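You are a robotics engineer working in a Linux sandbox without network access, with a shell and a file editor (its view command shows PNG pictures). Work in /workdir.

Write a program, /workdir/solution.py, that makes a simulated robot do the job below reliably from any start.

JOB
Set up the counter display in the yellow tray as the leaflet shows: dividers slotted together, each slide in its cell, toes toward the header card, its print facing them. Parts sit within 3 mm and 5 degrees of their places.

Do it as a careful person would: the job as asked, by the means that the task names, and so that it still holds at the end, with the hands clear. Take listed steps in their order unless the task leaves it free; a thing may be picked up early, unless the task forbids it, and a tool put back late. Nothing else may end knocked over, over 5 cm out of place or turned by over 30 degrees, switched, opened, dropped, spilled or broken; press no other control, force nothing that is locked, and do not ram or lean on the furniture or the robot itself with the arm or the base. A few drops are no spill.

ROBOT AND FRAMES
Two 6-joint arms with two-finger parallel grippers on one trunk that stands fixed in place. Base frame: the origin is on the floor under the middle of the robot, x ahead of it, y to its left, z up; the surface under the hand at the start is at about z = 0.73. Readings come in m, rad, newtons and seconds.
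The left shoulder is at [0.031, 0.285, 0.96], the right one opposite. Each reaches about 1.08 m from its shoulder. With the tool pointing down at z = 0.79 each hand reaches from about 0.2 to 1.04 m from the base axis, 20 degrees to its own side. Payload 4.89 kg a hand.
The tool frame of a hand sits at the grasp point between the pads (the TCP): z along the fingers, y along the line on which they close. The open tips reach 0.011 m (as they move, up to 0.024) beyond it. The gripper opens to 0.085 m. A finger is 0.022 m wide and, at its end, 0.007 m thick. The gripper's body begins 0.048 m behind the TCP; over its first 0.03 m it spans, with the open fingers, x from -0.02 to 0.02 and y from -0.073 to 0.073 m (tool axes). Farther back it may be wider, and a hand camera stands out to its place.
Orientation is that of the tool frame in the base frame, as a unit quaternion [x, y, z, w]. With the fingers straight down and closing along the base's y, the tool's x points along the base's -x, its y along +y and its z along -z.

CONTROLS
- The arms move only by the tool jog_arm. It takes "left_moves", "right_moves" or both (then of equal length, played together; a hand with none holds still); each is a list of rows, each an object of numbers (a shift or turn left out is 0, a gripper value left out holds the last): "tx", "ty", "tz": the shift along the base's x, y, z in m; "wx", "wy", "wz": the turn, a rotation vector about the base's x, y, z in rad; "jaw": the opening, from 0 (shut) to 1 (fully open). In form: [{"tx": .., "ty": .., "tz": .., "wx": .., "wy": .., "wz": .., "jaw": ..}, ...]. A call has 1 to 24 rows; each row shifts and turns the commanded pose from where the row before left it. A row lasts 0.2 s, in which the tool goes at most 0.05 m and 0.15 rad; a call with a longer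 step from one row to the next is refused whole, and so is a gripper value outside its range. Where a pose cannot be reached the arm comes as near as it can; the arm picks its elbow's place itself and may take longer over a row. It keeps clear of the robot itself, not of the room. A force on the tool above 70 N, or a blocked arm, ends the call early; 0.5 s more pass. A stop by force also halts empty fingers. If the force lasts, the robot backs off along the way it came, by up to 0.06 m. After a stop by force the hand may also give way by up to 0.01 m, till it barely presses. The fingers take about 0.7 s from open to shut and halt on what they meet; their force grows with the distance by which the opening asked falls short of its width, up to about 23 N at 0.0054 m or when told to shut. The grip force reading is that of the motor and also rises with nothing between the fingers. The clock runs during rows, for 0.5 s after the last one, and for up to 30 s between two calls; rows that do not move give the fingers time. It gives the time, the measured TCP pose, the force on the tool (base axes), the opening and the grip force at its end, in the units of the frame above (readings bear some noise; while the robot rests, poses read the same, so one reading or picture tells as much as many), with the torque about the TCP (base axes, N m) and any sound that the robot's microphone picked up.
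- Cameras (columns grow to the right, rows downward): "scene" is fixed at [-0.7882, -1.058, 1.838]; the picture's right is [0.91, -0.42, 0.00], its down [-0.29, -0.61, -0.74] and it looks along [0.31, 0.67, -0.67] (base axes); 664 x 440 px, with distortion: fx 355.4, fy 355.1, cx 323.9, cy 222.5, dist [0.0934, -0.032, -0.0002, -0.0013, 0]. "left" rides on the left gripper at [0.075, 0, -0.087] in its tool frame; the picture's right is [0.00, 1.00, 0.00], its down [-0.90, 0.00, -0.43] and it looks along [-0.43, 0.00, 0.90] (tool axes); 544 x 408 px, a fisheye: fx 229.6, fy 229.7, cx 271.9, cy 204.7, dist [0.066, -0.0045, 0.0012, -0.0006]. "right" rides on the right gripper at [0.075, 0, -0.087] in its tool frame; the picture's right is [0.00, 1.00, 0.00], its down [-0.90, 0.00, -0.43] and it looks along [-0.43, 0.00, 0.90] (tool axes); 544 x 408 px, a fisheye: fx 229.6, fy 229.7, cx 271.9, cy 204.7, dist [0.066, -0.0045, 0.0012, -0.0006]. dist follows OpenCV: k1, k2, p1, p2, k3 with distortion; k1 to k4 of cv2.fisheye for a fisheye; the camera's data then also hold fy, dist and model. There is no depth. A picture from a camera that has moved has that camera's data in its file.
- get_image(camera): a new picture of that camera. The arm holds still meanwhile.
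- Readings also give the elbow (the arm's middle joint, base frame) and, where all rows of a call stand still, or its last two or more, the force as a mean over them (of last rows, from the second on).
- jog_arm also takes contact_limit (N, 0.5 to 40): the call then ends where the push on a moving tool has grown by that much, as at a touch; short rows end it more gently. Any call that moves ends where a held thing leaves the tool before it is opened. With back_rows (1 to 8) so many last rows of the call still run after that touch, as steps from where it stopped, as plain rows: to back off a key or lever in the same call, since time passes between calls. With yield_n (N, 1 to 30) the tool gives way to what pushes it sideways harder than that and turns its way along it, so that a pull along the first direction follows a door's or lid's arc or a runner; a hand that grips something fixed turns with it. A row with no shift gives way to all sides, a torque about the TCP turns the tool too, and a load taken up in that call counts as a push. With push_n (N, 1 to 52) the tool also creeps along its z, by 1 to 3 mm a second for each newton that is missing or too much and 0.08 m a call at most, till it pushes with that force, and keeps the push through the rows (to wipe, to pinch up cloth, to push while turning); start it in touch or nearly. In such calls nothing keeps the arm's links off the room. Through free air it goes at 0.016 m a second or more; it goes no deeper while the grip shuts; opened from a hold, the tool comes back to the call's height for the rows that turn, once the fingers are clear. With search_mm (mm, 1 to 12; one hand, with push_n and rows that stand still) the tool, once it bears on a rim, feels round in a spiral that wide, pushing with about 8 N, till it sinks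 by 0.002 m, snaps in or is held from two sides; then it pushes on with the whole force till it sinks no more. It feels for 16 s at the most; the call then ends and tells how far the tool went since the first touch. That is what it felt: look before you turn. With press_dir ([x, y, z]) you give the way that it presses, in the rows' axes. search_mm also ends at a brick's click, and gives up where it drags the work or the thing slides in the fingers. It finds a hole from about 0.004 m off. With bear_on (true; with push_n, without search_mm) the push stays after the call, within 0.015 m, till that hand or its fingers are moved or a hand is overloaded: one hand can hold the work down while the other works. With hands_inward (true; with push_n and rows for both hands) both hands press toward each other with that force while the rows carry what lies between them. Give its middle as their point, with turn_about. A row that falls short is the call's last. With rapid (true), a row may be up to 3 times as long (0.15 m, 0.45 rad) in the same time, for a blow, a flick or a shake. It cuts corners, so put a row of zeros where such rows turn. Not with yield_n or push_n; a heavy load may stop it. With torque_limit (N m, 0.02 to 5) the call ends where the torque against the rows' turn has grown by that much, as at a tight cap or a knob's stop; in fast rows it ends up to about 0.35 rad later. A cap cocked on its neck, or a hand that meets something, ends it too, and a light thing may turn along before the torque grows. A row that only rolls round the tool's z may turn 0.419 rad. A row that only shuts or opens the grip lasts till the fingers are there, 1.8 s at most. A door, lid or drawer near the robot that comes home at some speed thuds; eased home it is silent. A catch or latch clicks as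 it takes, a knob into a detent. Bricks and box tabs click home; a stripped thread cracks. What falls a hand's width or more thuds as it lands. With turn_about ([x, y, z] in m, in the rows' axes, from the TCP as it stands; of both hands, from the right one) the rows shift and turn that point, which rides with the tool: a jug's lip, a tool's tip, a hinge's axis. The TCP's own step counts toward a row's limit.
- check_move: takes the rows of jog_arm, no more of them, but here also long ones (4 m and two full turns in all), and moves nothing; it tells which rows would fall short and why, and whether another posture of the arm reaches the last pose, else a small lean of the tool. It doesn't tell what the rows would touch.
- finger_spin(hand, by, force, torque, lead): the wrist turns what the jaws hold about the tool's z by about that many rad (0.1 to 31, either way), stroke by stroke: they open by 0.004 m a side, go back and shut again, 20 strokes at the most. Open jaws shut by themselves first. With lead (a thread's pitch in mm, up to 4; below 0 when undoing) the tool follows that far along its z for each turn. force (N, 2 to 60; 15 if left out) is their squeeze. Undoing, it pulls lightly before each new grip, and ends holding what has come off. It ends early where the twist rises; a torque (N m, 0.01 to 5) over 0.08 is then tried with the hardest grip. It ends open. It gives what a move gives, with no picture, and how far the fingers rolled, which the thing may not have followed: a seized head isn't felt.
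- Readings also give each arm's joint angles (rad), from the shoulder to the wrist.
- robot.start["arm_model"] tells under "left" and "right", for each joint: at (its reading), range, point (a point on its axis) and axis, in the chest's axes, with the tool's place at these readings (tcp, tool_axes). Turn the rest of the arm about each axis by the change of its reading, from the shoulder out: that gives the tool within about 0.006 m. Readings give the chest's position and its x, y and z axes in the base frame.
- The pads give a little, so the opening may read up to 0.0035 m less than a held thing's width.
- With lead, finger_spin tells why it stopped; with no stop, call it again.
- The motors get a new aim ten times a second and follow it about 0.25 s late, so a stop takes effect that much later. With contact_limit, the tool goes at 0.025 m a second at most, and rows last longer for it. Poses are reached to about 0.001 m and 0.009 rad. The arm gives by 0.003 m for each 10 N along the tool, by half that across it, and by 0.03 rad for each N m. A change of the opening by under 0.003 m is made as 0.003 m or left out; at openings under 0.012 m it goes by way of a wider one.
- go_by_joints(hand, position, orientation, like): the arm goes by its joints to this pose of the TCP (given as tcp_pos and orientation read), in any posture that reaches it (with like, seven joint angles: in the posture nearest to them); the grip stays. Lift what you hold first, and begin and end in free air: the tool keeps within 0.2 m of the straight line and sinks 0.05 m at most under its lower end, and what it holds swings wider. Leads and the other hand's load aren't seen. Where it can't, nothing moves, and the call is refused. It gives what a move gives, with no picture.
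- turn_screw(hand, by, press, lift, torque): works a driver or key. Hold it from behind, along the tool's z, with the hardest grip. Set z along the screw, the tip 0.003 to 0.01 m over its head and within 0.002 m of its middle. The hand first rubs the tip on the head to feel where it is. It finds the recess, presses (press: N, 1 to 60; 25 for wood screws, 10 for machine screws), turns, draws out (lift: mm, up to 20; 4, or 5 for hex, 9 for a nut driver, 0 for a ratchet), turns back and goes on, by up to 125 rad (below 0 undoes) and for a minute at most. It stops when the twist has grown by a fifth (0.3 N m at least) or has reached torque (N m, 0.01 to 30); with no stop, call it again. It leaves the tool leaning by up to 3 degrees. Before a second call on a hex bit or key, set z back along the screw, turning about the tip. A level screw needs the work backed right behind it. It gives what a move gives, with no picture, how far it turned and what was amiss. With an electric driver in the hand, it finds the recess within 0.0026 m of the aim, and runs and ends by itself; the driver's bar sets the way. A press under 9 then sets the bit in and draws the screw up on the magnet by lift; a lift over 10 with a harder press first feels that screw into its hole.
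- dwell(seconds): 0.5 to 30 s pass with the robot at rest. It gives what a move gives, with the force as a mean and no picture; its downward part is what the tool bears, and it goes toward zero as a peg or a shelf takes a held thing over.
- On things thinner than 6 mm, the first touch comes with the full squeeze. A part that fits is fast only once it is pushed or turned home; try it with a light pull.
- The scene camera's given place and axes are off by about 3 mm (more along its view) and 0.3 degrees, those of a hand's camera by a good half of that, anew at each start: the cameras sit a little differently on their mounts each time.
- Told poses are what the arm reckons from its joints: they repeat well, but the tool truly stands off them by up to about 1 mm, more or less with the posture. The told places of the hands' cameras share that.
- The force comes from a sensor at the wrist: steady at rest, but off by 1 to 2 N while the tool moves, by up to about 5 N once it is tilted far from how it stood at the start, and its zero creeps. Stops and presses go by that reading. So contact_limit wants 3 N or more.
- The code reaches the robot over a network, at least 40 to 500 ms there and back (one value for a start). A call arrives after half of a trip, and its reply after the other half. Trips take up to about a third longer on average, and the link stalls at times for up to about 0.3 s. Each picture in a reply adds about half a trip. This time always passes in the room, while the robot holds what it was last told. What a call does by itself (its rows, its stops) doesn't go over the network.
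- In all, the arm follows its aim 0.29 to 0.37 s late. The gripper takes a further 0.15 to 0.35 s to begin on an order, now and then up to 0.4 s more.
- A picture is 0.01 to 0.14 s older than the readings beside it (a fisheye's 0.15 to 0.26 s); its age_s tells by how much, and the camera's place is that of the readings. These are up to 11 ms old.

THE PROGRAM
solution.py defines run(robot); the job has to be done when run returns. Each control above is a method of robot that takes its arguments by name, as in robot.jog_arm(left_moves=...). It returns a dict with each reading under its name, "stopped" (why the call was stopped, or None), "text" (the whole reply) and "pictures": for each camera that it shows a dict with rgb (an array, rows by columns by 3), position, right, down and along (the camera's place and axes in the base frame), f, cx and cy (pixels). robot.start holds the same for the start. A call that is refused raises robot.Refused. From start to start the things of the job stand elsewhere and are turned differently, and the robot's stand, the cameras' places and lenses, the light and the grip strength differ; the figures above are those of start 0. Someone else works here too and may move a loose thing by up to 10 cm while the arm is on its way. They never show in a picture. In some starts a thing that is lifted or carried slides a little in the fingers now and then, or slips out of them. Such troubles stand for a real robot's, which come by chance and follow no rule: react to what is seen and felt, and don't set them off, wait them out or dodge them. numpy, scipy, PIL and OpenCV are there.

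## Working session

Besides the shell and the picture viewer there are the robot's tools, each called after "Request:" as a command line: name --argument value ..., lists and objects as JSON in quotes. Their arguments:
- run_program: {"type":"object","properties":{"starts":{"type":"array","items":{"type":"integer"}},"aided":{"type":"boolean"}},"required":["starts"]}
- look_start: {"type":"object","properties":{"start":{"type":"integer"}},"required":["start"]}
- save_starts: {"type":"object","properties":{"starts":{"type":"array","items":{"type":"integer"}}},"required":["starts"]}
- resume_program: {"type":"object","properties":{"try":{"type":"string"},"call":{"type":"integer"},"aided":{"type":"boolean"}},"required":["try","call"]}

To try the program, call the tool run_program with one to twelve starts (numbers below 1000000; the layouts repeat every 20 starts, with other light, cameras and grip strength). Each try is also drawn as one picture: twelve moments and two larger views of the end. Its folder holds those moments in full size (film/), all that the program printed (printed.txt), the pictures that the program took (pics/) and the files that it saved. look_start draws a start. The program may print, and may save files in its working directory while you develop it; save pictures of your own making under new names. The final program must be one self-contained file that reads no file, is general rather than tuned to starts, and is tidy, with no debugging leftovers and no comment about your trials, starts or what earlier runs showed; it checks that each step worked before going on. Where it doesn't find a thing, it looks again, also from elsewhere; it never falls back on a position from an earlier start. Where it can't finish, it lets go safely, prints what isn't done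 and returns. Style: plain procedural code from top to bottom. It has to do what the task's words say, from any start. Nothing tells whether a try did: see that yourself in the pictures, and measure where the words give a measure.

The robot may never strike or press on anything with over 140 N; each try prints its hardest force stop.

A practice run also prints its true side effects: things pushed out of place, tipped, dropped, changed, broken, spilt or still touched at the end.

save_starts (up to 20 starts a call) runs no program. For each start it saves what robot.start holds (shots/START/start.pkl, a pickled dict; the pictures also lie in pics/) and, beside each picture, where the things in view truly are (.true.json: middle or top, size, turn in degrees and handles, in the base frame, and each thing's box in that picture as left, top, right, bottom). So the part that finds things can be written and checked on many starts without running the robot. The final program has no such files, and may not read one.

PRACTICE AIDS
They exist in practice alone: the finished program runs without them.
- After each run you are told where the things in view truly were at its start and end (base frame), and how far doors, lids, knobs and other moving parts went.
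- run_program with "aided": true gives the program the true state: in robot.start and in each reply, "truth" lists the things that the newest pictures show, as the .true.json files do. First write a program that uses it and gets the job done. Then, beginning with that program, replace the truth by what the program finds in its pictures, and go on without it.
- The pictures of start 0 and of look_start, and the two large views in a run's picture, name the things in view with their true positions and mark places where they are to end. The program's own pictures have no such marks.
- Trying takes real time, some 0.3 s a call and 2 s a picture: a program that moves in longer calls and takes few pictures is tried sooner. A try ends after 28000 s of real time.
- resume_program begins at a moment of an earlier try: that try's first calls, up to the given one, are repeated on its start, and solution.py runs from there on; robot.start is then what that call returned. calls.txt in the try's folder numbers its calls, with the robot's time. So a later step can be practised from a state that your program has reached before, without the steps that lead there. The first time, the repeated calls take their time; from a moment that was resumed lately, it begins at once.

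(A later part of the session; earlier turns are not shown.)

Request:
run_program --starts '[405,408,409,410,411,412,413,414,417,418,419]' --aided true

```text
start 405: the program ran to its end; ended at 893 s after 372 calls; force stops 0; side effects: none; picture: runs/028_start405/film.png
truly, at the start (base frame, m): display tray middle [0.72, 0.154, 0.756], turned 93.0 degrees; three-slot divider middle [0.853, 0.429, 0.755], turned 1.0 degrees; one-slot divider middle [0.852, 0.467, 0.755], turned 1.0 degrees; one-slot divider middle [0.854, 0.391, 0.755], turned 1.0 degrees; one-slot divider middle [0.855, 0.353, 0.755], turned 1.0 degrees; header card middle [0.851, 0.502, 0.805], turned 1.0 degrees; blue slide middle [0.81, -0.138, 0.752], turned -97.0 degrees; blue slide middle [0.627, -0.223, 0.752], turned -95.0 degrees; pink slide middle [0.836, -0.308, 0.752], turned -89.0 degrees; pink slide middle [0.634, -0.044, 0.752], turned -95.0 degrees; orange slide middle [0.651, -0.326, 0.752], turned -77.0 degrees; orange slide middle [0.818, -0.046, 0.752], turned -96.0 degrees; green slide middle [0.656, -0.124, 0.752], turned -91.0 degrees; green slide middle [0.851, -0.225, 0.752], turned -83.0 degrees; card stand middle [0.853, 0.429, 0.741], turned -89.0 degrees
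truly, at the end (base frame, m): display tray middle [0.717, 0.149, 0.756], turned 92.0 degrees; three-slot divider middle [0.72, 0.149, 0.751], turned -88.0 degrees; one-slot divider middle [0.722, 0.082, 0.751], turned 2.0 degrees; one-slot divider middle [0.72, 0.149, 0.751], turned 2.0 degrees; one-slot divider middle [0.716, 0.216, 0.751], turned 2.0 degrees; header card middle [0.568, 0.144, 0.801], turned 92.0 degrees; blue slide middle [0.65, 0.047, 0.756], turned 91.0 degrees; blue slide middle [0.647, 0.113, 0.756], turned 92.0 degrees; pink slide middle [0.644, 0.18, 0.756], turned 91.0 degrees; pink slide middle [0.643, 0.247, 0.756], turned 92.0 degrees; orange slide middle [0.796, 0.053, 0.756], turned 91.0 degrees; orange slide middle [0.793, 0.119, 0.756], turned 92.0 degrees; green slide middle [0.791, 0.185, 0.756], turned 92.0 degrees; green slide middle [0.788, 0.254, 0.756], turned 91.0 degrees; yellow sole layer middle [0.655, 0.694, 0.745], turned -90.0 degrees
218 Trying again: the pink slide is not where it was.
372 END real 1140 s, sim 893 s, calls 372, looks 87

start 408: the program ran to its end; ended at 734 s after 314 calls; force stops 0; side effects: none; picture: runs/028_start408/film.png
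truly, at the start (base frame, m): display tray middle [0.74, -0.013, 0.756], turned -92.0 degrees; three-slot divider middle [0.863, 0.28, 0.755], turned -15.0 degrees; one-slot divider middle [0.872, 0.316, 0.755], turned -15.0 degrees; one-slot divider middle [0.853, 0.243, 0.755], turned -15.0 degrees; one-slot divider middle [0.843, 0.206, 0.755], turned -15.0 degrees; header card middle [0.882, 0.35, 0.805], turned -15.0 degrees; blue slide middle [0.817, -0.289, 0.752], turned -86.0 degrees; blue slide middle [0.624, -0.373, 0.752], turned -91.0 degrees; pink slide middle [0.941, -0.466, 0.752], turned -85.0 degrees; pink slide middle [0.637, -0.216, 0.752], turned -89.0 degrees; orange slide middle [0.691, -0.49, 0.752], turned 120.0 degrees; orange slide middle [0.794, -0.202, 0.752], turned -89.0 degrees; green slide middle [0.648, -0.291, 0.752], turned -91.0 degrees; green slide middle [0.804, -0.366, 0.752], turned -94.0 degrees
truly, at the end (base frame, m): display tray middle [0.737, -0.014, 0.756], turned -92.0 degrees; three-slot divider middle [0.735, -0.014, 0.751], turned -92.0 degrees; one-slot divider middle [0.739, 0.053, 0.751], turned -2.0 degrees; one-slot divider middle [0.736, -0.014, 0.751], turned -2.0 degrees; one-slot divider middle [0.732, -0.081, 0.751], turned -2.0 degrees; header card middle [0.886, -0.019, 0.801], turned -92.0 degrees; blue slide middle [0.812, 0.085, 0.756], turned -92.0 degrees; blue slide middle [0.809, 0.018, 0.756], turned -91.0 degrees; pink slide middle [0.807, -0.05, 0.756], turned -92.0 degrees; pink slide middle [0.806, -0.117, 0.756], turned -91.0 degrees; orange slide middle [0.666, 0.09, 0.756], turned -91.0 degrees; orange slide middle [0.664, 0.022, 0.756], turned -91.0 degrees; green slide middle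 [0.661, -0.045, 0.756], turned -92.0 degrees; green slide middle [0.659, -0.112, 0.756], turned -91.0 degrees; yellow sole layer middle [0.655, 0.544, 0.745], turned -90.0 degrees; black sole layer middle [0.655, 0.632, 0.745], turned -90.0 degrees
314 END real 977 s, sim 734 s, calls 314, looks 78

start 409: the program ran to its end; ended at 825 s after 332 calls; force stops 0; side effects: none; picture: runs/028_start409/film.png
truly, at the start (base frame, m): display tray middle [0.705, -0.006, 0.756], turned -93.0 degrees; three-slot divider middle [0.768, 0.305, 0.755], turned -12.0 degrees; one-slot divider middle [0.776, 0.342, 0.755], turned -12.0 degrees; one-slot divider middle [0.76, 0.268, 0.755], turned -12.0 degrees; one-slot divider middle [0.752, 0.231, 0.755], turned -12.0 degrees; header card middle [0.783, 0.376, 0.805], turned -12.0 degrees; blue slide middle [0.777, -0.29, 0.752], turned -97.0 degrees; blue slide middle [0.639, -0.385, 0.752], turned -77.0 degrees; pink slide middle [0.778, -0.503, 0.752], turned 86.0 degrees; pink slide middle [0.615, -0.203, 0.752], turned -90.0 degrees; orange slide middle [0.571, -0.487, 0.752], turned 106.0 degrees; orange slide middle [0.77, -0.208, 0.752], turned -87.0 degrees; green slide middle [0.621, -0.298, 0.752], turned -89.0 degrees; green slide middle [0.891, -0.413, 0.752], turned 102.0 degrees; card stand middle [0.768, 0.305, 0.741], turned -102.0 degrees
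truly, at the end (base frame, m): display tray middle [0.703, -0.007, 0.756], turned -93.0 degrees; three-slot divider middle [0.701, -0.007, 0.751], turned -93.0 degrees; one-slot divider middle [0.704, 0.06, 0.751], turned -3.0 degrees; one-slot divider middle [0.701, -0.007, 0.751], turned -3.0 degrees; one-slot divider middle [0.697, -0.074, 0.751], turned -3.0 degrees; header card middle [0.851, -0.015, 0.801], turned -93.0 degrees; blue slide middle [0.779, 0.09, 0.756], turned -93.0 degrees; blue slide middle [0.777, 0.023, 0.756], turned -92.0 degrees; pink slide middle [0.772, -0.045, 0.756], turned -93.0 degrees; pink slide middle [0.769, -0.111, 0.756], turned -92.0 degrees; orange slide middle [0.633, 0.097, 0.756], turned -93.0 degrees; orange slide middle [0.629, 0.031, 0.756], turned -92.0 degrees; green slide middle [0.625, -0.037, 0.756], turned -92.0 degrees; green slide middle [0.623, -0.104, 0.756], turned -92.0 degrees; yellow sole layer middle [0.605, 0.544, 0.745], turned -90.0 degrees; black sole layer middle [0.605, 0.632, 0.745], turned -90.0 degrees
332 END real 1013 s, sim 824 s, calls 332, looks 79

start 410: the program ran to its end; ended at 778 s after 365 calls; force stops 0; side effects: none; picture: runs/028_start410/film.png
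truly, at the start (base frame, m): display tray middle [0.727, 0.135, 0.756], turned -89.0 degrees; three-slot divider middle [0.729, 0.417, 0.755], turned -16.0 degrees; one-slot divider middle [0.739, 0.453, 0.755], turned -16.0 degrees; one-slot divider middle [0.718, 0.38, 0.755], turned -16.0 degrees; one-slot divider middle [0.708, 0.344, 0.755], turned -16.0 degrees; header card middle [0.749, 0.487, 0.805], turned -16.0 degrees; blue slide middle [0.832, -0.189, 0.752], turned -94.0 degrees; blue slide middle [0.659, -0.29, 0.752], turned -79.0 degrees; pink slide middle [0.842, -0.404, 0.752], turned 112.0 degrees; pink slide middle [0.649, -0.104, 0.752], turned -101.0 degrees; orange slide middle [0.626, -0.387, 0.752], turned 82.0 degrees; orange slide middle [0.816, -0.096, 0.752], turned -85.0 degrees; green slide middle [0.645, -0.19, 0.752], turned -86.0 degrees; green slide middle [0.839, -0.272, 0.752], turned -95.0 degrees; card stand middle [0.729, 0.417, 0.741], turned -106.0 degrees; yellow sole layer middle [0.655, 0.644, 0.745], turned -90.0 degrees
truly, at the end (base frame, m): display tray middle [0.725, 0.138, 0.756], turned -89.0 degrees; three-slot divider middle [0.723, 0.138, 0.751], turned -89.0 degrees; one-slot divider middle [0.721, 0.205, 0.751], turned 1.0 degrees; one-slot divider middle [0.722, 0.137, 0.751], turned 1.0 degrees; one-slot divider middle [0.724, 0.071, 0.751], turned 1.0 degrees; header card middle [0.874, 0.14, 0.801], turned -89.0 degrees; blue slide middle [0.795, 0.24, 0.756], turned -89.0 degrees; blue slide middle [0.796, 0.173, 0.756], turned -88.0 degrees; pink slide middle [0.797, 0.106, 0.756], turned -88.0 degrees; pink slide middle [0.799, 0.038, 0.756], turned -88.0 degrees; orange slide middle [0.65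, 0.238, 0.756], turned -88.0 degrees; orange slide middle [0.651, 0.171, 0.756], turned -88.0 degrees; green slide middle [0.652, 0.104, 0.756], turned -88.0 degrees; green slide middle [0.653, 0.037, 0.756], turned -88.0 degrees; yellow sole layer middle [0.655, 0.644, 0.745], turned -90.0 degrees; card stand middle [0.729, 0.419, 0.741], turned -106.0 degrees
288 Trying again: the green slide is not where it was.
365 END real 1006 s, sim 778 s, calls 365, looks 86

start 411: the program ran to its end; ended at 749 s after 316 calls; force stops 0; side effects: none; picture: runs/028_start411/film.png
truly, at the start (base frame, m): display tray middle [0.624, -0.012, 0.756], turned -89.0 degrees; three-slot divider middle [0.733, 0.276, 0.755], turned 17.0 degrees; one-slot divider middle [0.722, 0.313, 0.755], turned 17.0 degrees; one-slot divider middle [0.744, 0.24, 0.755], turned 17.0 degrees; one-slot divider middle [0.755, 0.204, 0.755], turned 17.0 degrees; header card middle [0.712, 0.346, 0.805], turned 17.0 degrees; blue slide middle [0.713, -0.299, 0.752], turned -95.0 degrees; blue slide middle [0.556, -0.386, 0.752], turned -88.0 degrees; pink slide middle [0.749, -0.469, 0.752], turned -90.0 degrees; pink slide middle [0.509, -0.208, 0.752], turned 83.0 degrees; orange slide middle [0.577, -0.473, 0.752], turned -86.0 degrees; orange slide middle [0.681, -0.206, 0.752], turned -84.0 degrees; green slide middle [0.557, -0.287, 0.752], turned -89.0 degrees; green slide middle [0.716, -0.383, 0.752], turned -86.0 degrees; card stand middle [0.733, 0.276, 0.741], turned -73.0 degrees
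truly, at the end (base frame, m): display tray middle [0.624, -0.014, 0.756], turned -89.0 degrees; three-slot divider middle [0.622, -0.014, 0.751], turned -89.0 degrees; one-slot divider middle [0.621, 0.052, 0.751], turned 1.0 degrees; one-slot divider middle [0.622, -0.014, 0.751], turned 1.0 degrees; one-slot divider middle [0.623, -0.081, 0.751], turned 1.0 degrees; header card middle [0.773, -0.012, 0.801], turned -89.0 degrees; blue slide middle [0.694, 0.087, 0.756], turned -90.0 degrees; blue slide middle [0.694, 0.02, 0.756], turned -88.0 degrees; pink slide middle [0.696, -0.047, 0.756], turned -88.0 degrees; pink slide middle [0.696, -0.114, 0.756], turned -88.0 degrees; orange slide middle [0.549, 0.086, 0.756], turned -89.0 degrees; orange slide middle [0.549, 0.018, 0.756], turned -88.0 degrees; green slide middle [0.551, -0.049, 0.756], turned -89.0 degrees; green slide middle [0.55, -0.115, 0.756], turned -88.0 degrees; yellow sole layer middle [0.555, 0.544, 0.745], turned -90.0 degrees; black sole layer middle [0.555, 0.632, 0.745], turned -90.0 degrees
316 END real 938 s, sim 749 s, calls 316, looks 77

start 412: the program ran to its end; ended at 1091 s after 426 calls; force stops 0; side effects: none; picture: runs/028_start412/film.png
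truly, at the start (base frame, m): display tray middle [0.74, 0.089, 0.756], turned -92.0 degrees; three-slot divider middle [0.756, 0.371, 0.755], turned 6.0 degrees; one-slot divider middle [0.752, 0.408, 0.755], turned 6.0 degrees; one-slot divider middle [0.76, 0.333, 0.755], turned 6.0 degrees; one-slot divider middle [0.764, 0.295, 0.755], turned 6.0 degrees; header card middle [0.749, 0.443, 0.805], turned 6.0 degrees; blue slide middle [0.759, -0.197, 0.752], turned -90.0 degrees; blue slide middle [0.587, -0.284, 0.752], turned -94.0 degrees; pink slide middle [0.792, -0.363, 0.752], turned -87.0 degrees; pink slide middle [0.589, -0.103, 0.752], turned -92.0 degrees; orange slide middle [0.633, -0.395, 0.752], turned -92.0 degrees; orange slide middle [0.782, -0.117, 0.752], turned -92.0 degrees; green slide middle [0.576, -0.198, 0.752], turned -96.0 degrees; green slide middle [0.831, -0.282, 0.752], turned 97.0 degrees; card stand middle [0.756, 0.371, 0.741], turned -84.0 degrees
truly, at the end (base frame, m): display tray middle [0.721, 0.089, 0.756], turned -92.0 degrees; three-slot divider middle [0.719, 0.089, 0.751], turned -92.0 degrees; one-slot divider middle [0.721, 0.156, 0.751], turned -2.0 degrees; one-slot divider middle [0.718, 0.089, 0.751], turned -2.0 degrees; one-slot divider middle [0.716, 0.022, 0.751], turned -2.0 degrees; header card middle [0.749, 0.442, 0.805], turned 6.0 degrees; blue slide middle [0.797, 0.187, 0.756], turned -91.0 degrees; blue slide middle [0.794, 0.12, 0.756], turned -91.0 degrees; pink slide middle [0.792, -0.363, 0.752], turned -87.0 degrees; pink slide middle [0.789, -0.014, 0.756], turned -91.0 degrees; orange slide middle [0.633, -0.395, 0.752], turned -92.0 degrees; orange slide middle [0.782, -0.117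, 0.752], turned -92.0 degrees; green slide middle [0.576, -0.198, 0.752], turned -96.0 degrees; green slide middle [0.831, -0.282, 0.752], turned 97.0 degrees; yellow sole layer middle [0.605, 0.644, 0.745], turned -90.0 degrees; card stand middle [0.756, 0.371, 0.741], turned -84.0 degrees
149 Trying again: the blue slide is not where it was.
221 Trying again: no pink slide was found.
250 Trying again: no pink slide was found.
279 Trying again: no pink slide was found.
308 Trying again: no pink slide was found.
337 Trying again: no pink slide was found.
366 Trying again: no pink slide was found.
395 Trying again: no pink slide was found.
424 Stopped: no pink slide was found. Not done: the pink slides, the orange slides, the green slides, checking the slides, the header card, putting the tray back, the last check.
426 END real 1265 s, sim 1091 s, calls 426, looks 141

start 413: the program ran to its end; ended at 996 s after 396 calls; force stops 0; side effects: none; picture: runs/028_start413/film.png
truly, at the start (base frame, m): display tray middle [0.833, 0.092, 0.756], turned 89.0 degrees; three-slot divider middle [0.822, 0.356, 0.755], turned 4.0 degrees; one-slot divider middle [0.82, 0.394, 0.755], turned 4.0 degrees; one-slot divider middle [0.824, 0.318, 0.755], turned 4.0 degrees; one-slot divider middle [0.827, 0.28, 0.755], turned 4.0 degrees; header card middle [0.817, 0.429, 0.805], turned 4.0 degrees; blue slide middle [0.894, -0.189, 0.752], turned -91.0 degrees; blue slide middle [0.685, -0.278, 0.752], turned -93.0 degrees; pink slide middle [0.89, -0.364, 0.752], turned -96.0 degrees; pink slide middle [0.689, -0.103, 0.752], turned -84.0 degrees; orange slide middle [0.707, -0.38, 0.752], turned -59.0 degrees; orange slide middle [0.863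, -0.115, 0.752], turned -94.0 degrees; green slide middle [0.684, -0.187, 0.752], turned -98.0 degrees; green slide middle [0.838, -0.273, 0.752], turned -94.0 degrees; card stand middle [0.822, 0.356, 0.741], turned -86.0 degrees
truly, at the end (base frame, m): display tray middle [0.751, 0.081, 0.756], turned 90.0 degrees; three-slot divider middle [0.753, 0.081, 0.751], turned -90.0 degrees; one-slot divider middle [0.752, 0.014, 0.751], turned 0.0 degrees; one-slot divider middle [0.753, 0.081, 0.751], turned 0.0 degrees; one-slot divider middle [0.753, 0.147, 0.751], turned 0.0 degrees; header card middle [0.817, 0.426, 0.805], turned 4.0 degrees; blue slide middle [0.68, -0.019, 0.756], turned 89.0 degrees; blue slide middle [0.68, 0.048, 0.756], turned 89.0 degrees; pink slide middle [0.68, 0.115, 0.756], turned 89.0 degrees; pink slide middle [0.679, 0.182, 0.756], turned 90.0 degrees; orange slide middle [0.827, -0.019, 0.756], turned 89.0 degrees; orange slide middle [0.809, -0.096, 0.752], turned -109.0 degrees; green slide middle [0.684, -0.187, 0.752], turned -98.0 degrees; green slide middle [0.838, -0.273, 0.752], turned -94.0 degrees; yellow sole layer middle [0.705, 0.644, 0.745], turned -90.0 degrees
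28 Trying again: the left fingers did not get hold.
274 Trying again: the orange slide is not where it was.
289 Trying again: the right hand did not get to its place (stopped in row 3 (right hand): the held thing left the tool; the commanded pose is now the measured one).
311 Trying again: the right hand did not get to its place (stopped in row 5 (right hand): the held thing left the tool; the commanded pose is now the measured one).
326 Trying again: the orange slide is not where it was.
341 Trying again: the right hand did not get to its place (stopped in row 3 (right hand): the held thing left the tool; the commanded pose is now the measured one).
363 Trying again: the right hand did not get to its place (stopped in row 12 (right hand): the held thing left the tool; the commanded pose is now the measured one).
378 Trying again: the right hand did not get to its place (stopped in row 3 (right hand): the held thing left the tool; the commanded pose is now the measured one).
394 Stopped: the right hand did not get to its place (stopped in row 3 (right hand): the held thing left the tool; the commanded pose is now the measured one). Not done: the orange slides, the green slides, checking the slides, the header card, putting the tray back, the last check.
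396 END real 1175 s, sim 996 s, calls 396, looks 99

start 414: the program ran to its end; ended at 906 s after 370 calls; force stops 0; side effects: none; picture: runs/028_start414/film.png
truly, at the start (base frame, m): display tray middle [0.687, 0.132, 0.756], turned -88.0 degrees; three-slot divider middle [0.683, 0.425, 0.755], turned 3.0 degrees; one-slot divider middle [0.681, 0.463, 0.755], turned 3.0 degrees; one-slot divider middle [0.685, 0.387, 0.755], turned 3.0 degrees; one-slot divider middle [0.687, 0.349, 0.755], turned 3.0 degrees; header card middle [0.679, 0.498, 0.805], turned 3.0 degrees; blue slide middle [0.776, -0.145, 0.752], turned -93.0 degrees; blue slide middle [0.615, -0.236, 0.752], turned 93.0 degrees; pink slide middle [0.775, -0.323, 0.752], turned -73.0 degrees; pink slide middle [0.6, -0.058, 0.752], turned -88.0 degrees; orange slide middle [0.599, -0.334, 0.752], turned -96.0 degrees; orange slide middle [0.765, -0.064, 0.752], turned -88.0 degrees; green slide middle [0.588, -0.134, 0.752], turned -93.0 degrees; green slide middle [0.772, -0.223, 0.752], turned -86.0 degrees; card stand middle [0.683, 0.425, 0.741], turned -87.0 degrees; leaflet middle [1.014, -0.084, 0.863], turned -106.0 degrees
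truly, at the end (base frame, m): display tray middle [0.685, 0.133, 0.756], turned -88.0 degrees; three-slot divider middle [0.682, 0.133, 0.751], turned -88.0 degrees; one-slot divider middle [0.68, 0.2, 0.751], turned 2.0 degrees; one-slot divider middle [0.682, 0.132, 0.751], turned 2.0 degrees; one-slot divider middle [0.684, 0.065, 0.751], turned 2.0 degrees; header card middle [0.679, 0.499, 0.805], turned 3.0 degrees; blue slide middle [0.752, 0.236, 0.756], turned -87.0 degrees; blue slide middle [0.755, 0.168, 0.756], turned -87.0 degrees; pink slide middle [0.757, 0.102, 0.756], turned -87.0 degrees; pink slide middle [0.759, 0.034, 0.756], turned -87.0 degrees; orange slide middle [0.607, 0.231, 0.756], turned -88.0 degrees; orange slide middle [0.765, -0.064, 0.752], turned -88.0 degrees; green slide middle [0.588, -0.134, 0.752], turned -93.0 degrees; green slide middle [0.772, -0.223, 0.752], turned -86.0 degrees; card stand middle [0.682, 0.428, 0.741], turned -87.0 degrees; yellow sole layer middle [0.605, 0.694, 0.745], turned -90.0 degrees
219 Trying again: the right hand did not get to its place (stopped in row 4 (right hand): the held thing left the tool; the commanded pose is now the measured one).
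242 Trying again: no pink slide was found.
313 Trying again: the right hand did not get to its place (out of reach).
321 Trying again: the right hand did not get to its place (out of reach).
329 Trying again: the right hand did not get to its place (out of reach).
337 Trying again: the right hand did not get to its place (out of reach).
345 Trying again: the right hand did not get to its place (out of reach).
353 Trying again: the right hand did not get to its place (out of reach).
361 Trying again: the right hand did not get to its place (out of reach).
369 Stopped: the right hand did not get to its place (out of reach). Not done: the orange slides, the green slides, checking the slides, the header card, putting the tray back, the last check.
370 END real 1072 s, sim 906 s, calls 370, looks 94

start 417: the program ran to its end; ended at 859 s after 336 calls; force stops 0; side effects: none; picture: runs/028_start417/film.png
truly, at the start (base frame, m): display tray middle [0.84, 0.006, 0.756], turned -89.0 degrees; three-slot divider middle [0.77, 0.31, 0.755], turned -17.0 degrees; one-slot divider middle [0.781, 0.347, 0.755], turned -17.0 degrees; one-slot divider middle [0.758, 0.274, 0.755], turned -17.0 degrees; one-slot divider middle [0.747, 0.238, 0.755], turned -17.0 degrees; header card middle [0.792, 0.38, 0.805], turned -17.0 degrees; blue slide middle [0.92, -0.295, 0.752], turned -92.0 degrees; blue slide middle [0.717, -0.379, 0.752], turned -93.0 degrees; pink slide middle [0.966, -0.481, 0.752], turned -91.0 degrees; pink slide middle [0.701, -0.203, 0.752], turned -92.0 degrees; orange slide middle [0.72, -0.464, 0.752], turned -91.0 degrees; orange slide middle [0.934, -0.217, 0.752], turned -87.0 degrees; green slide middle [0.7, -0.296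, 0.752], turned -95.0 degrees; green slide middle [0.892, -0.375, 0.752], turned -91.0 degrees; card stand middle [0.77, 0.31, 0.741], turned -107.0 degrees; yellow sole layer middle [0.705, 0.544, 0.745], turned -90.0 degrees
truly, at the end (base frame, m): display tray middle [0.836, 0.01, 0.756], turned -89.0 degrees; three-slot divider middle [0.834, 0.009, 0.751], turned -89.0 degrees; one-slot divider middle [0.833, 0.077, 0.751], turned 1.0 degrees; one-slot divider middle [0.833, 0.009, 0.751], turned 0.0 degrees; one-slot divider middle [0.834, -0.058, 0.751], turned 1.0 degrees; header card middle [0.985, 0.011, 0.801], turned -89.0 degrees; blue slide middle [0.907, 0.111, 0.756], turned -88.0 degrees; blue slide middle [0.907, 0.044, 0.756], turned -88.0 degrees; pink slide middle [0.907, -0.023, 0.756], turned -89.0 degrees; pink slide middle [0.908, -0.09, 0.756], turned -88.0 degrees; orange slide middle [0.76, 0.11, 0.756], turned -89.0 degrees; orange slide middle [0.761, 0.042, 0.756], turned -88.0 degrees; green slide middle [0.761, -0.026, 0.756], turned -89.0 degrees; green slide middle [0.761, -0.092, 0.756], turned -88.0 degrees; yellow sole layer middle [0.705, 0.544, 0.745], turned -90.0 degrees; black sole layer middle [0.705, 0.632, 0.745], turned -90.0 degrees
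336 END real 1138 s, sim 858 s, calls 336, looks 82

start 418: the program ran to its end; ended at 887 s after 369 calls; force stops 0; side effects: none; picture: runs/028_start418/film.png
truly, at the start (base frame, m): display tray middle [0.691, 0.041, 0.756], turned -86.0 degrees; three-slot divider middle [0.729, 0.364, 0.755], turned 10.0 degrees; one-slot divider middle [0.723, 0.401, 0.755], turned 10.0 degrees; one-slot divider middle [0.736, 0.326, 0.755], turned 10.0 degrees; one-slot divider middle [0.743, 0.289, 0.755], turned 10.0 degrees; header card middle [0.716, 0.435, 0.805], turned 10.0 degrees; blue slide middle [0.784, -0.243, 0.752], turned -91.0 degrees; blue slide middle [0.58, -0.327, 0.752], turned -94.0 degrees; pink slide middle [0.814, -0.453, 0.752], turned 101.0 degrees; pink slide middle [0.614, -0.157, 0.752], turned -86.0 degrees; orange slide middle [0.579, -0.427, 0.752], turned 108.0 degrees; orange slide middle [0.772, -0.171, 0.752], turned -92.0 degrees; green slide middle [0.605, -0.241, 0.752], turned -90.0 degrees; green slide middle [0.872, -0.365, 0.752], turned 85.0 degrees; card stand middle [0.729, 0.364, 0.741], turned -80.0 degrees; yellow sole layer middle [0.605, 0.594, 0.745], turned -90.0 degrees
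truly, at the end (base frame, m): display tray middle [0.691, 0.045, 0.756], turned -86.0 degrees; three-slot divider middle [0.688, 0.046, 0.751], turned -86.0 degrees; one-slot divider middle [0.684, 0.112, 0.751], turned 4.0 degrees; one-slot divider middle [0.689, 0.045, 0.751], turned 4.0 degrees; one-slot divider middle [0.693, -0.021, 0.751], turned 4.0 degrees; header card middle [0.838, 0.055, 0.801], turned -86.0 degrees; blue slide middle [0.754, 0.15, 0.756], turned -86.0 degrees; blue slide middle [0.759, 0.084, 0.756], turned -85.0 degrees; pink slide middle [0.764, 0.017, 0.756], turned -85.0 degrees; pink slide middle [0.768, -0.05, 0.756], turned -85.0 degrees; orange slide middle [0.609, 0.141, 0.756], turned -85.0 degrees; orange slide middle [0.615, 0.074, 0.756], turned -86.0 degrees; green slide middle [0.618, 0.007, 0.756], turned -85.0 degrees; green slide middle [0.622, -0.06, 0.756], turned -85.0 degrees; yellow sole layer middle [0.605, 0.594, 0.745], turned -90.0 degrees; black sole layer middle [0.605, 0.682, 0.745], turned -90.0 degrees
279 Trying again: the right hand did not get to its place (stopped in row 4 (right hand): the held thing left the tool; the commanded pose is now the measured one).
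328 Trying again: something else came up with the card.
369 END real 1165 s, sim 887 s, calls 369, looks 90

start 419: the program ran to its end; ended at 1474 s after 520 calls; force stops 0; side effects: none; picture: runs/028_start419/film.png
truly, at the start (base frame, m): display tray middle [0.781, 0.083, 0.756], turned -89.0 degrees; three-slot divider middle [0.859, 0.372, 0.755], turned 9.0 degrees; one-slot divider middle [0.853, 0.41, 0.755], turned 9.0 degrees; one-slot divider middle [0.865, 0.335, 0.755], turned 9.0 degrees; one-slot divider middle [0.871, 0.297, 0.755], turned 9.0 degrees; header card middle [0.847, 0.444, 0.805], turned 9.0 degrees; blue slide middle [0.877, -0.201, 0.752], turned -95.0 degrees; blue slide middle [0.691, -0.278, 0.752], turned -86.0 degrees; pink slide middle [0.885, -0.36, 0.752], turned -90.0 degrees; pink slide middle [0.716, -0.118, 0.752], turned -92.0 degrees; orange slide middle [0.689, -0.375, 0.752], turned -105.0 degrees; orange slide middle [0.901, -0.12, 0.752], turned -93.0 degrees; green slide middle [0.694, -0.195, 0.752], turned -92.0 degrees; green slide middle [0.897, -0.282, 0.752], turned -83.0 degrees; card stand middle [0.859, 0.372, 0.741], turned -81.0 degrees
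truly, at the end (base frame, m): display tray middle [0.717, 0.083, 0.756], turned -89.0 degrees; three-slot divider middle [0.715, 0.083, 0.751], turned -89.0 degrees; one-slot divider middle [0.714, 0.15, 0.751], turned 1.0 degrees; one-slot divider middle [0.715, 0.083, 0.751], turned 1.0 degrees; one-slot divider middle [0.716, 0.016, 0.751], turned 1.0 degrees; header card middle [0.843, 0.456, 0.805], turned 8.0 degrees; blue slide middle [0.787, 0.186, 0.756], turned -88.0 degrees; blue slide middle [0.787, 0.117, 0.756], turned -88.0 degrees; pink slide middle [0.788, 0.05, 0.756], turned -88.0 degrees; pink slide middle [0.785, -0.015, 0.756], turned -87.0 degrees; orange slide middle [0.642, 0.184, 0.756], turned -88.0 degrees; orange slide middle [0.782, -0.047, 0.794], turned -100.0 degrees; green slide middle [0.694, -0.195, 0.752], turned -92.0 degrees; green slide middle [0.897, -0.282, 0.752], turned -83.0 degrees; yellow sole layer middle [0.705, 0.644, 0.745], turned -90.0 degrees
105 Trying again: something else came up with the card.
125 Trying again: the card slipped out of the fingers.
149 Trying again: something else came up with the card.
202 Trying again: something else came up with the card.
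227 Trying again: something else came up with the card.
431 Trying again: the right hand did not get to its place (out of reach).
439 Trying again: the right hand did not get to its place (out of reach).
447 Trying again: the right hand did not get to its place (out of reach).
455 Trying again: the orange slide is not where it was.
471 Trying again: the right hand did not get to its place (stopped in row 10 (right hand): the held thing left the tool; the commanded pose is now the measured one).
487 Trying again: the right hand did not get to its place (stopped in row 5 (right hand): the held thing left the tool; the commanded pose is now the measured one).
504 Trying again: the slide slipped out of the fingers.
519 Stopped: the right hand did not get to its place (stopped in row 3 (right hand): the held thing left the tool; the commanded pose is now the measured one). Not done: the orange slides, the green slides, checking the slides, the header card, putting the tray back, the last check.
520 END real 1641 s, sim 1474 s, calls 520, looks 122
```

```bash
cd /workdir; cat dev/lg.sh; dev/lg.sh 028_start412 195 235 190
```

```text
#!/bin/bash
# lg.sh run from to : compact log
awk -v a=$2 -v b=$3 '$1>=a && $1<=b' /workdir/runs/$1*/log.txt | grep -v "search_card\|<park\|find_tray<\|travel<find_\|MOVE FAILED" | sed 's/stopped in row/row/; s/(left hand): //; s/the force on the tool changed.*/force/; s/; the commanded.*//; s/<[a-z_]*:/:/; s/ r-\?0.0\b//g; s/ p-\?0.0\b//g' | cut -c1-${4:-190}
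196  477 travel: r [587.0 -134.1 808.8] h-91.5 F[-0.2, -0.1, 0.7] w85.1 g0.1 
197  477 look_down_on: LOOK right 
197  477 read_slide: fit [589.2 -103.7 730.0] y-1.5 sh0.90 intray [-127.7 -196.2 0.0] y0.2
197  477 read_foot: WORD L0.26 R0.78
198  479 take_slide: r [602.5 -108.1 802.1] h-91.6 F[-0.4, -1.4, 0.2] w66.5 g0.0 
199  482 feel: r [602.8 -107.0 771.1] h-91.6 F[0.3, -0.4, 0.7] w66.5 g0.0 
200  484 grasp: r [603.0 -107.2 772.6] h-91.7 F[-0.5, 0.3, 5.3] w33.6 g9.2 
201  488 travel: r [803.5 -17.5 835.1] h-91.5 F[0.0, -1.1, -1.1] w33.6 g8.4 
202  488 see_slide: LOOK right pink sl[0.79, -0.014, 0.815] y-91 t2
202  488 see_tray: tray [721.9 88.6 730.0] y-1.8 sh0.89
202  488 see_slide: fit [790.0 -13.0 793.6] y0.3 p1.4 r0.4 sh0.70 intray [71.2 -99.5 63.6] y2.1 p1.4 r0.4
203  491 carry_slide: r [803.2 -17.9 816.2] h-91.6 F[0.2, -0.6, 0.0] w33.6 g8.9 
204  494 feel: r [803.4 -17.5 779.5] h-92.0 F[0.4, -0.1, -0.1] w33.6 g8.8 
205  496 feel: r [802.7 -17.9 776.9] h-92.0 F[1.1, -0.4, 1.2] w33.6 g8.5 
206  498 set_jaws: r [802.7 -18.0 775.9] h-91.5 F[0.4, -1.3, 0.1] w62.1 g0.0 
207  499 let_go: r [802.7 -17.9 815.5] h-91.5 F[0.4, -0.4, -1.1] w62.1 g0.1 
208  502 travel: r [788.8 -45.6 814.0] h-92.0 F[0.7, -0.1, 0.1] w85.1 g0.0 
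209  502 look_down_on: LOOK right pink sl[0.789, -0.014, 0.756] y-91 t0
209  502 see_tray: tray [721.9 88.7 730.0] y-1.8 sh0.99
209  502 settle_slide: fit [789.7 -14.6 734.0] y-0.8 sh0.87 intray [71.0 -101.1 4.0] y1.0
209  502 read_foot: WORD L0.35 R0.79
211  507 find_slide: LOOK right 
211  507 find_slide: pink 
214  516 find_slide: LOOK right 
214  516 find_slide: pink [790.6 -13.3 730.0] y-0.6
217  525 find_slide: LOOK right 
217  525 find_slide: pink 
219  530 find_slide: LOOK right 
219  530 find_slide: pink 
221  534 find_slide: LOOK right 
221  534 find_slide: pink 
221  534 PRINT Trying again: no pink slide was found.
228  556 find_stray: LOOK right 
230  561 find_stray: LOOK right 
232  567 find_stray: LOOK right 
232  567 find_stray: STRAY None
234  570 find_stray: LOOK right 
```

```bash
cd /workdir; cat src/d_slides.py; grep -h LOAD runs/028_*/log.txt | awk '{printf "%s:%s ", $3,$5} END {print ""}' | sed 's/take_from_stand:/ E/g; s/lift_card<take_from_stand:/L/g' | cut -c1-3000
```

```text
# ---------------------------------------------------------------- the slides

def slide_parts():
    """The corners of three convex bodies that make up a slide: heel, forefoot and strap."""
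    along = np.array([-67, -66, -63.5, -59, -53, -45, -25, -10, 5, 20, 35, 46, 54, 60, 64, 66.2, 67]) / 1000
    half = np.array([0, 7.4, 13.2, 16.8, 19.1, 19.8, 19.6, 20.3, 23.9, 25.5, 25.8, 24.2, 21.2, 17.2, 12.5, 5.3, 0])
    sole = np.array([(x * shrink, side * y * shrink, z) for x, y in zip(along, half / 1000) for side in (1, -1)
                     for z, shrink in ((0.0005, 0.94), (0.006, 1.0), (0.015, 1.01))])
    strap = [(x, wide * np.cos(a), 0.014 + (top - 0.014) * np.sin(a) ** 0.62)
             for x, wide, top in ((-0.0106, 0.022, 0.043), (0.0135, 0.0245, 0.036), (0.037, 0.026, 0.0265))
             for a in np.linspace(0, 3.14, 13)]
    return [sole[sole[:, 0] < -0.005], sole[sole[:, 0] > -0.015], np.array(strap)]


def slide_model(colour, squash=1.0):
    """The outline that a slide of this colour shows to a camera; a grip on the strap squashes it lengthwise."""
    parts = [(part - STRAP * X) * (squash, 1, 1) + STRAP * X for part in slide_parts()]

    def outline(view, frame):
        pixels = [project(view, placed(frame, part)).astype(np.float32) for part in parts]
        orders = [cv2.convexHull(corners, returnPoints=False)[:, 0] for corners in pixels]
        edges = []
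        for k, (part, order) in enumerate(zip(parts, orders)):
            for a, b in zip(part[order], part[np.roll(order, 1)]):
                if np.linalg.norm(a - b) > 1e-4:
                    inward = part.mean(axis=0) - (a + b) / 2
                    edges += [(k, point) for point in edge(a, b, inward / np.linalg.norm(inward), TINT[colour], 0.004)]
        spots = project(view, placed(frame, [point[0] for _, point in edges]))
        return np.array([point for (k, point), spot in zip(edges, spots.tolist())
                         if all(cv2.pointPolygonTest(pixels[j][orders[j]], spot, True) < -0.2
                                for j in range(len(parts)) if j != k)])

    return outline


def fit_slide(view, guess, colour, reaches=(8, 5, 3, 2)):
    return fit_pose([view], guess, slide_model(colour), flat(0.01, 8), reaches)


def fit_either_way(view, guess, colour):
    """As fit_slide, where it is not known which end is the heel."""
    return best_of(fit_slide(view, guess @ pose(yaw=turn), colour) for turn in (0, 180))


def colour_mask(rgb, colour):
    hue, saturation = hue_and_saturation(rgb)
    return np.uint8((hue > HUES[colour][0]) & (hue < HUES[colour][1]) & (saturation > 0.22))


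def search_slides(view, colour):
    """The poses of the slides of this colour that stand on the table or on the tray's floor."""
    cell = 0.003
    rgb, clear, points = plan_view(view, pose((0.7, -0.1, TABLE + 0.02)), 0.45, 0.7, cell)
    mask = cv2.morphologyEx(colour_mask(rgb, colour) * clear, cv2.MORPH_OPEN, np.ones((3, 3), np.uint8))
    groups = []
    for blob in blobs(mask, 0.003 / cell ** 2):
        spots = points[blob][:, :2]
        if len(spots) < 0.011 / cell ** 2:
            groups.append(spots)
        elif len(spots) < 0.022 / cell ** 2:
            offsets = (spots - spots.mean(axis=0)) @ np.linalg.eigh(np.cov(spots.T))[1]
            groups += [spots[side * offset > 0] for offset in offsets.T for side in (1, -1)]
    fits = []
    for spots in groups:
        axis = np.linalg.eigh(np.cov(spots.T))[1][:, 1]
        guess = pose((*spots.mean(axis=0), TABLE), np.degrees(np.arctan2(axis[1], axis[0])))
        fits.append(fit_either_way(view, guess, colour))
    return [slide for slide, share in sorted(fits, key=lambda found: -found[1]) if share > 0.6]


def search_stray(views, colour, near, others):
    """The pose, however tilted, of the highest slide that these pictures show near a point, or None.
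    The space that has its colour in all pictures, less that of the other slides, tells where to start."""
    across, up = np.arange(-0.16, 0.16, 0.004), np.arange(0, 0.12, 0.004)
    grid = np.stack(np.meshgrid(across, across, up, indexing="ij"), -1) + (near[0], near[1], TABLE)
    solid = np.all([sample(colour_mask(view["rgb"], colour), project(view, grid)) for view in views], axis=0)
    for other in others:
        x, y, z = np.moveaxis(placed(inverse(other), grid), -1, 0)
        solid &= (np.abs(x) > 0.07) | (np.abs(y) > 0.03) | (z > np.where(x < -0.02, 0.03, 0.045))
    labels, count = label(solid)
    bodies = [grid[labels == k + 1] for k in range(count) if np.sum(labels == k + 1) > 300]
    found = []
    for body in sorted(bodies, key=lambda body: np.linalg.norm((body.mean(axis=0) - near)[:2]))[:3]:
        axis = np.linalg.eigh(np.cov(body.T))[1][:, 2]
        yaw, pitch = np.degrees([np.arctan2(axis[1], axis[0]), -np.arcsin(axis[2])])
        starts = [pose(body.mean(axis=0), yaw, pitch, roll) @ pose(yaw=turn) @ pose((-0.003, 0, -0.016))
                  for roll in range(0, 360, 45) for turn in (0, 180)]
        fits = [fit_pose(views, start, slide_model(colour), [0.01] * 3 + [25, 10, 10], (12, 7, 4)) for start in starts]
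        slide, share = fit_pose(views, best_of(fits)[0], slide_model(colour), [0.005] * 3 + [10, 5, 5])
        if share > 0.65 and all(gap(slide, other)[0] > 0.012 for other in others):
            found.append(slide)
    return max(found, key=lambda slide: placed(slide, 0.016 * Z)[2], default=None)


def word_scores(view, slide):
    """How well each foot's word matches the print on a slide's heel."""
    cell = 0.00025
    grey = plan_view(view, slide @ pose((-0.053, 0, 0.015), 180), 0.0065, 0.0135, cell)[0].mean(axis=2)

    def relief(image):
        return cv2.GaussianBlur(image, (0, 0), 1.5) - cv2.GaussianBlur(image, (0, 0), 6)

    scores = {}
    for foot, strokes in WORDS.items():
        ink = np.zeros(grey.shape, np.uint8)
        lines = [np.int32(16 * (np.reshape(stroke, (-1, 2)) / 1000 + (0.0135, 0.0065)) / cell) for stroke in strokes]
        cv2.polylines(ink, lines, False, 255, 4, cv2.LINE_AA, 4)
        word = relief(-cv2.GaussianBlur(np.float32(ink), (0, 0), 1.5))[10:-10, 12:-12]
        scores[foot] = cv2.matchTemplate(relief(grey), word, cv2.TM_CCOEFF_NORMED).max()
    return scores
take_from_stand<set_card::-0.40 lift_card< E:-0.30 take_from_stand<set_card::-0.80 lift_card< E:-0.10 take_from_stand<set_card::-1.00 lift_card< E:0.50 take_from_stand<set_card::1.80 lift_card< E:2.10 take_from_stand<set_card::-0.40 lift_card< E:-0.10 take_from_stand<set_card::0.20 lift_card< E:0.50 take_from_stand<set_card::0.40 lift_card< E:1.20 take_from_stand<set_card::0.20 lift_card< E:0.20 take_from_stand<set_card::0.80 lift_card< E:2.00 take_from_stand<set_card::0.50 lift_card< E:2.00 take_from_stand<set_card::-0.20 lift_card< E:0.60 take_from_stand<set_card::-0.00 lift_card< E:0.20 take_from_stand<set_card::0.20 lift_card< E:0.50 take_from_stand<set_card::0.50 lift_card<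 E:1.00 take_from_stand<set_card::-0.20 lift_card< E:0.60 take_from_stand<set_card::0.20 lift_card< E:0.70 take_from_stand<set_card::-0.00 lift_card< E:1.00 take_from_stand<set_card::0.50 lift_card< E:0.80 take_from_stand<set_card::-1.10 lift_card< E:-0.60 take_from_stand<set_card::1.40 lift_card< E:1.70 take_from_stand<set_card::-0.60 lift_card< E:0.20 take_from_stand<set_card::-0.40 lift_card< E:0.60 take_from_stand<set_card::-0.40 lift_card< E:0.60 take_from_stand<set_card::0.20 lift_card< E:0.40 take_from_stand<set_card::-0.50 lift_card< E:0.40 take_from_stand<set_card::-0.30 lift_card< E:1.10 take_from_stand<set_card::-0.50 lift_card< E:0.10 take_from_stand<set_card::-0.70 lift_card< E:0.80 take_from_stand<set_card::0.50 lift_card< E:2.00 take_from_stand<set_card::-0.10 lift_card< E:0.80 take_from_stand<set_card::-0.10 lift_card< E:0.50 take_from_stand<set_card::-0.10 lift_card< E:0.30 take_from_stand<set_card::0.30 lift_card< E:-0.00 take_from_stand<set_card::-0.40 lift_card< E:0.30 take_from_stand<set_card::-0.10 lift_card< E:-0.00 take_from_stand<set_card::-0.20 lift_card< E:0.40 take_from_stand<set_card::-1.00 lift_card< E:-0.40 take_from_stand<set_card::-0.40 lift_card< E:0.10 take_from_stand<set_card::-0.60 lift_card< E:0.40 take_from_stand<set_card::-0.70 lift_card< E:0.50 take_from_stand<set_card::0.60 lift_card< E:0.90 take_from_stand<set_card::0.20 lift_card< E:1.10 take_from_stand<set_card::-0.40 lift_card< E:0.20 take_from_stand<set_card::-0.80 lift_card< E:0.30 take_from_stand<set_card::-0.80 lift_card< E:0.60 take_from_stand<set_card::-0.60 lift_card< E:0.50 take_from_stand<set_card::-0.80 lift_card< E:0.90 reach_for_card<take_fallen_card::-0.30 lift_card<take_fallen_card::0.50 take_from_stand<set_card::-0.70 lift_card< E:-0.00 take_from_stand<set_card::-0.90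 lift_card< E:-0.40 take_from_stand<set_card::-1.50 lift_card< E:0.20 reach_for_card<take_fallen_card::-0.80 reach_for_card<take_fallen_card::-1.30 lift_card<take_fallen_card::0.40 reach_for_card<take_fallen_card::-1.30 lift_card<take_fallen_card::0.20 take_from_stand<set_card::-0.70 lift_card< E:1.30 reach_for_card<take_fallen_card::-0.50 lift_card<take_fallen_card::1.20 reach_for_card<draw_card_out::-1.80 reach_for_card<take_fallen_card::-1.80 lift_card<take_fallen_card::-0.80 
```

```bash
cd /workdir; cat dev/off.py; ls runs/028_start412/pics | head -5; dev/lg.sh 028_start412 186 196 190
```

```text
import sys,glob,json,pickle,os,numpy as np,cv2
exec(''.join(open(f).read() for f in sorted(glob.glob('/workdir/src/*.py'))))
def lp(f):
    if f.endswith('.pkl'): return list(pickle.load(open(f,'rb'))['pictures'].values())[0]
    d=json.load(open(f[:-4]+'.json')); d['rgb']=cv2.imread(f)[:,:,::-1].copy(); return d
def V(f,m=np.zeros(6)): return make_view(lp(f),np.array(m))
def shot(s,h): return make_view(pickle.load(open(f'/workdir/shots/{s}/start.pkl','rb'))['pictures'][h],np.zeros(6))
def truth(s):
    T={}
    for c in ('scene','left','right'):
        for t in json.load(open(f'/workdir/shots/{s%20}/pics/000_{c}.true.json'))['things']:
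            T[(t['name'],tuple(t['centre']))]=t
    return list(T.values())
def u8(rgb): return np.ascontiguousarray(np.clip(rgb*225,0,255).astype(np.uint8))
def save(f,im): cv2.imwrite(f,np.ascontiguousarray((im if im.dtype==np.uint8 else u8(im))[:,:,::-1]))
def ps(f): 
    e=Rotation.from_matrix(f[:3,:3]).as_euler('ZYX',degrees=True)
    return '[%.1f %.1f %.1f] y%.2f p%.2f r%.2f'%(*(f[:3,3]*1000),*e)
def overlay(view,items,sc=3,reach=2):
    im=cv2.resize(u8(view['rgb']),None,fx=sc,fy=sc,interpolation=cv2.INTER_CUBIC)
    for frame,model in items:
        if callable(model): model=model(view,frame)
        q,n,c,s=find_edges(view,frame,model,reach); p=project(view,placed(frame,model[:,0]))
        ok=(np.abs(np.sum((p-q)*n,1))<1)&(c>0.025)
        for a,o,ss in zip(p,ok,s):
            if np.abs(a).max()<2000: cv2.circle(im,tuple(int(round(((x+0.5)*sc-0.5)*16)) for x in a),18,(0,160,0) if o else (255,0,0) if ss else (0,0,255),-1,cv2.LINE_AA,4)
    return im
def tile(ims,cols):
    H=max(i.shape[0] for i in ims); W=max(i.shape[1] for i in ims)
    ims=[np.pad(i if i.dtype==np.uint8 else u8(i),((0,H-i.shape[0]),(0,W-i.shape[1]),(0,0))) for i in ims]
    while len(ims)%cols: ims.append(np.zeros_like(ims[0]))
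    return np.vstack([np.hstack(ims[i:i+cols]) for i in range(0,len(ims),cols)])
np.set_printoptions(precision=4,suppress=True,linewidth=170)
def RV(run,call,first=0):
    """view of a run by the hooks' call number; first = calls replayed before a resume"""
    d=glob.glob('/workdir/runs/%03d_*'%run if isinstance(run,int) else '/workdir/runs/%03d_start%d'%run)[0]; m=pickle.load(open(d+'/v%03d.pkl'%call,'rb'))
    fs=sorted(f for f in glob.glob(d+'/pics/*.png') if not f.split('/')[-1].startswith('000')); vs=sorted(glob.glob(d+'/v*.pkl'))
    fs=fs[len(fs)-len(vs):]
    v=V(fs[vs.index(d+'/v%03d.pkl'%call)],m['mount']); v['tray']=m['tray']; v['at']=m.get('at'); v['w']=m.get('w'); v['truth']=m.get('truth'); return v
def zoom(v,P,half=(90,60),sc=4):
    q=project(v,P).astype(int); im=np.pad(u8(v['rgb']),((200,200),(200,200),(0,0)))
    return cv2.resize(im[q[1]+200-half[1]:q[1]+200+half[1],q[0]+200-half[0]:q[0]+200+half[0]],None,fx=sc,fy=sc,interpolation=cv2.INTER_CUBIC)
000_left.json
000_left.png
000_right.json
000_right.png
000_scene.json
186  449 set_jaws: r [809.9 183.3 775.7] h-91.3 F[0.2, -1.1, -0.4] w61.6 g0.2 
187  450 let_go: r [809.9 183.2 815.5] h-91.3 F[1.1, -0.2, -0.1] w61.6 g0.0 
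188  453 travel: r [796.0 155.7 813.6] h-91.9 F[-0.3, -0.2, -0.4] w85.1 g0.1 
189  453 look_down_on: LOOK right blue sl[0.797, 0.187, 0.756] y-91 t0
189  453 see_tray: tray [722.7 88.6 730.0] y-1.7 sh0.88
189  453 settle_slide: fit [797.2 187.0 734.0] y-0.8 sh0.93 intray [71.6 100.6 4.0] y0.9
189  453 read_foot: WORD L0.85 R0.49
189  453 === 9 set_pair ('pink',)
191  459 find_slide: LOOK right 
191  459 find_slide: pink 
194  468 find_slide: LOOK right 
194  468 find_slide: pink [589.6 -104.8 730.0] y-1.6
196  477 travel: r [587.0 -134.1 808.8] h-91.5 F[-0.2, -0.1, 0.7] w85.1 g0.1 
```

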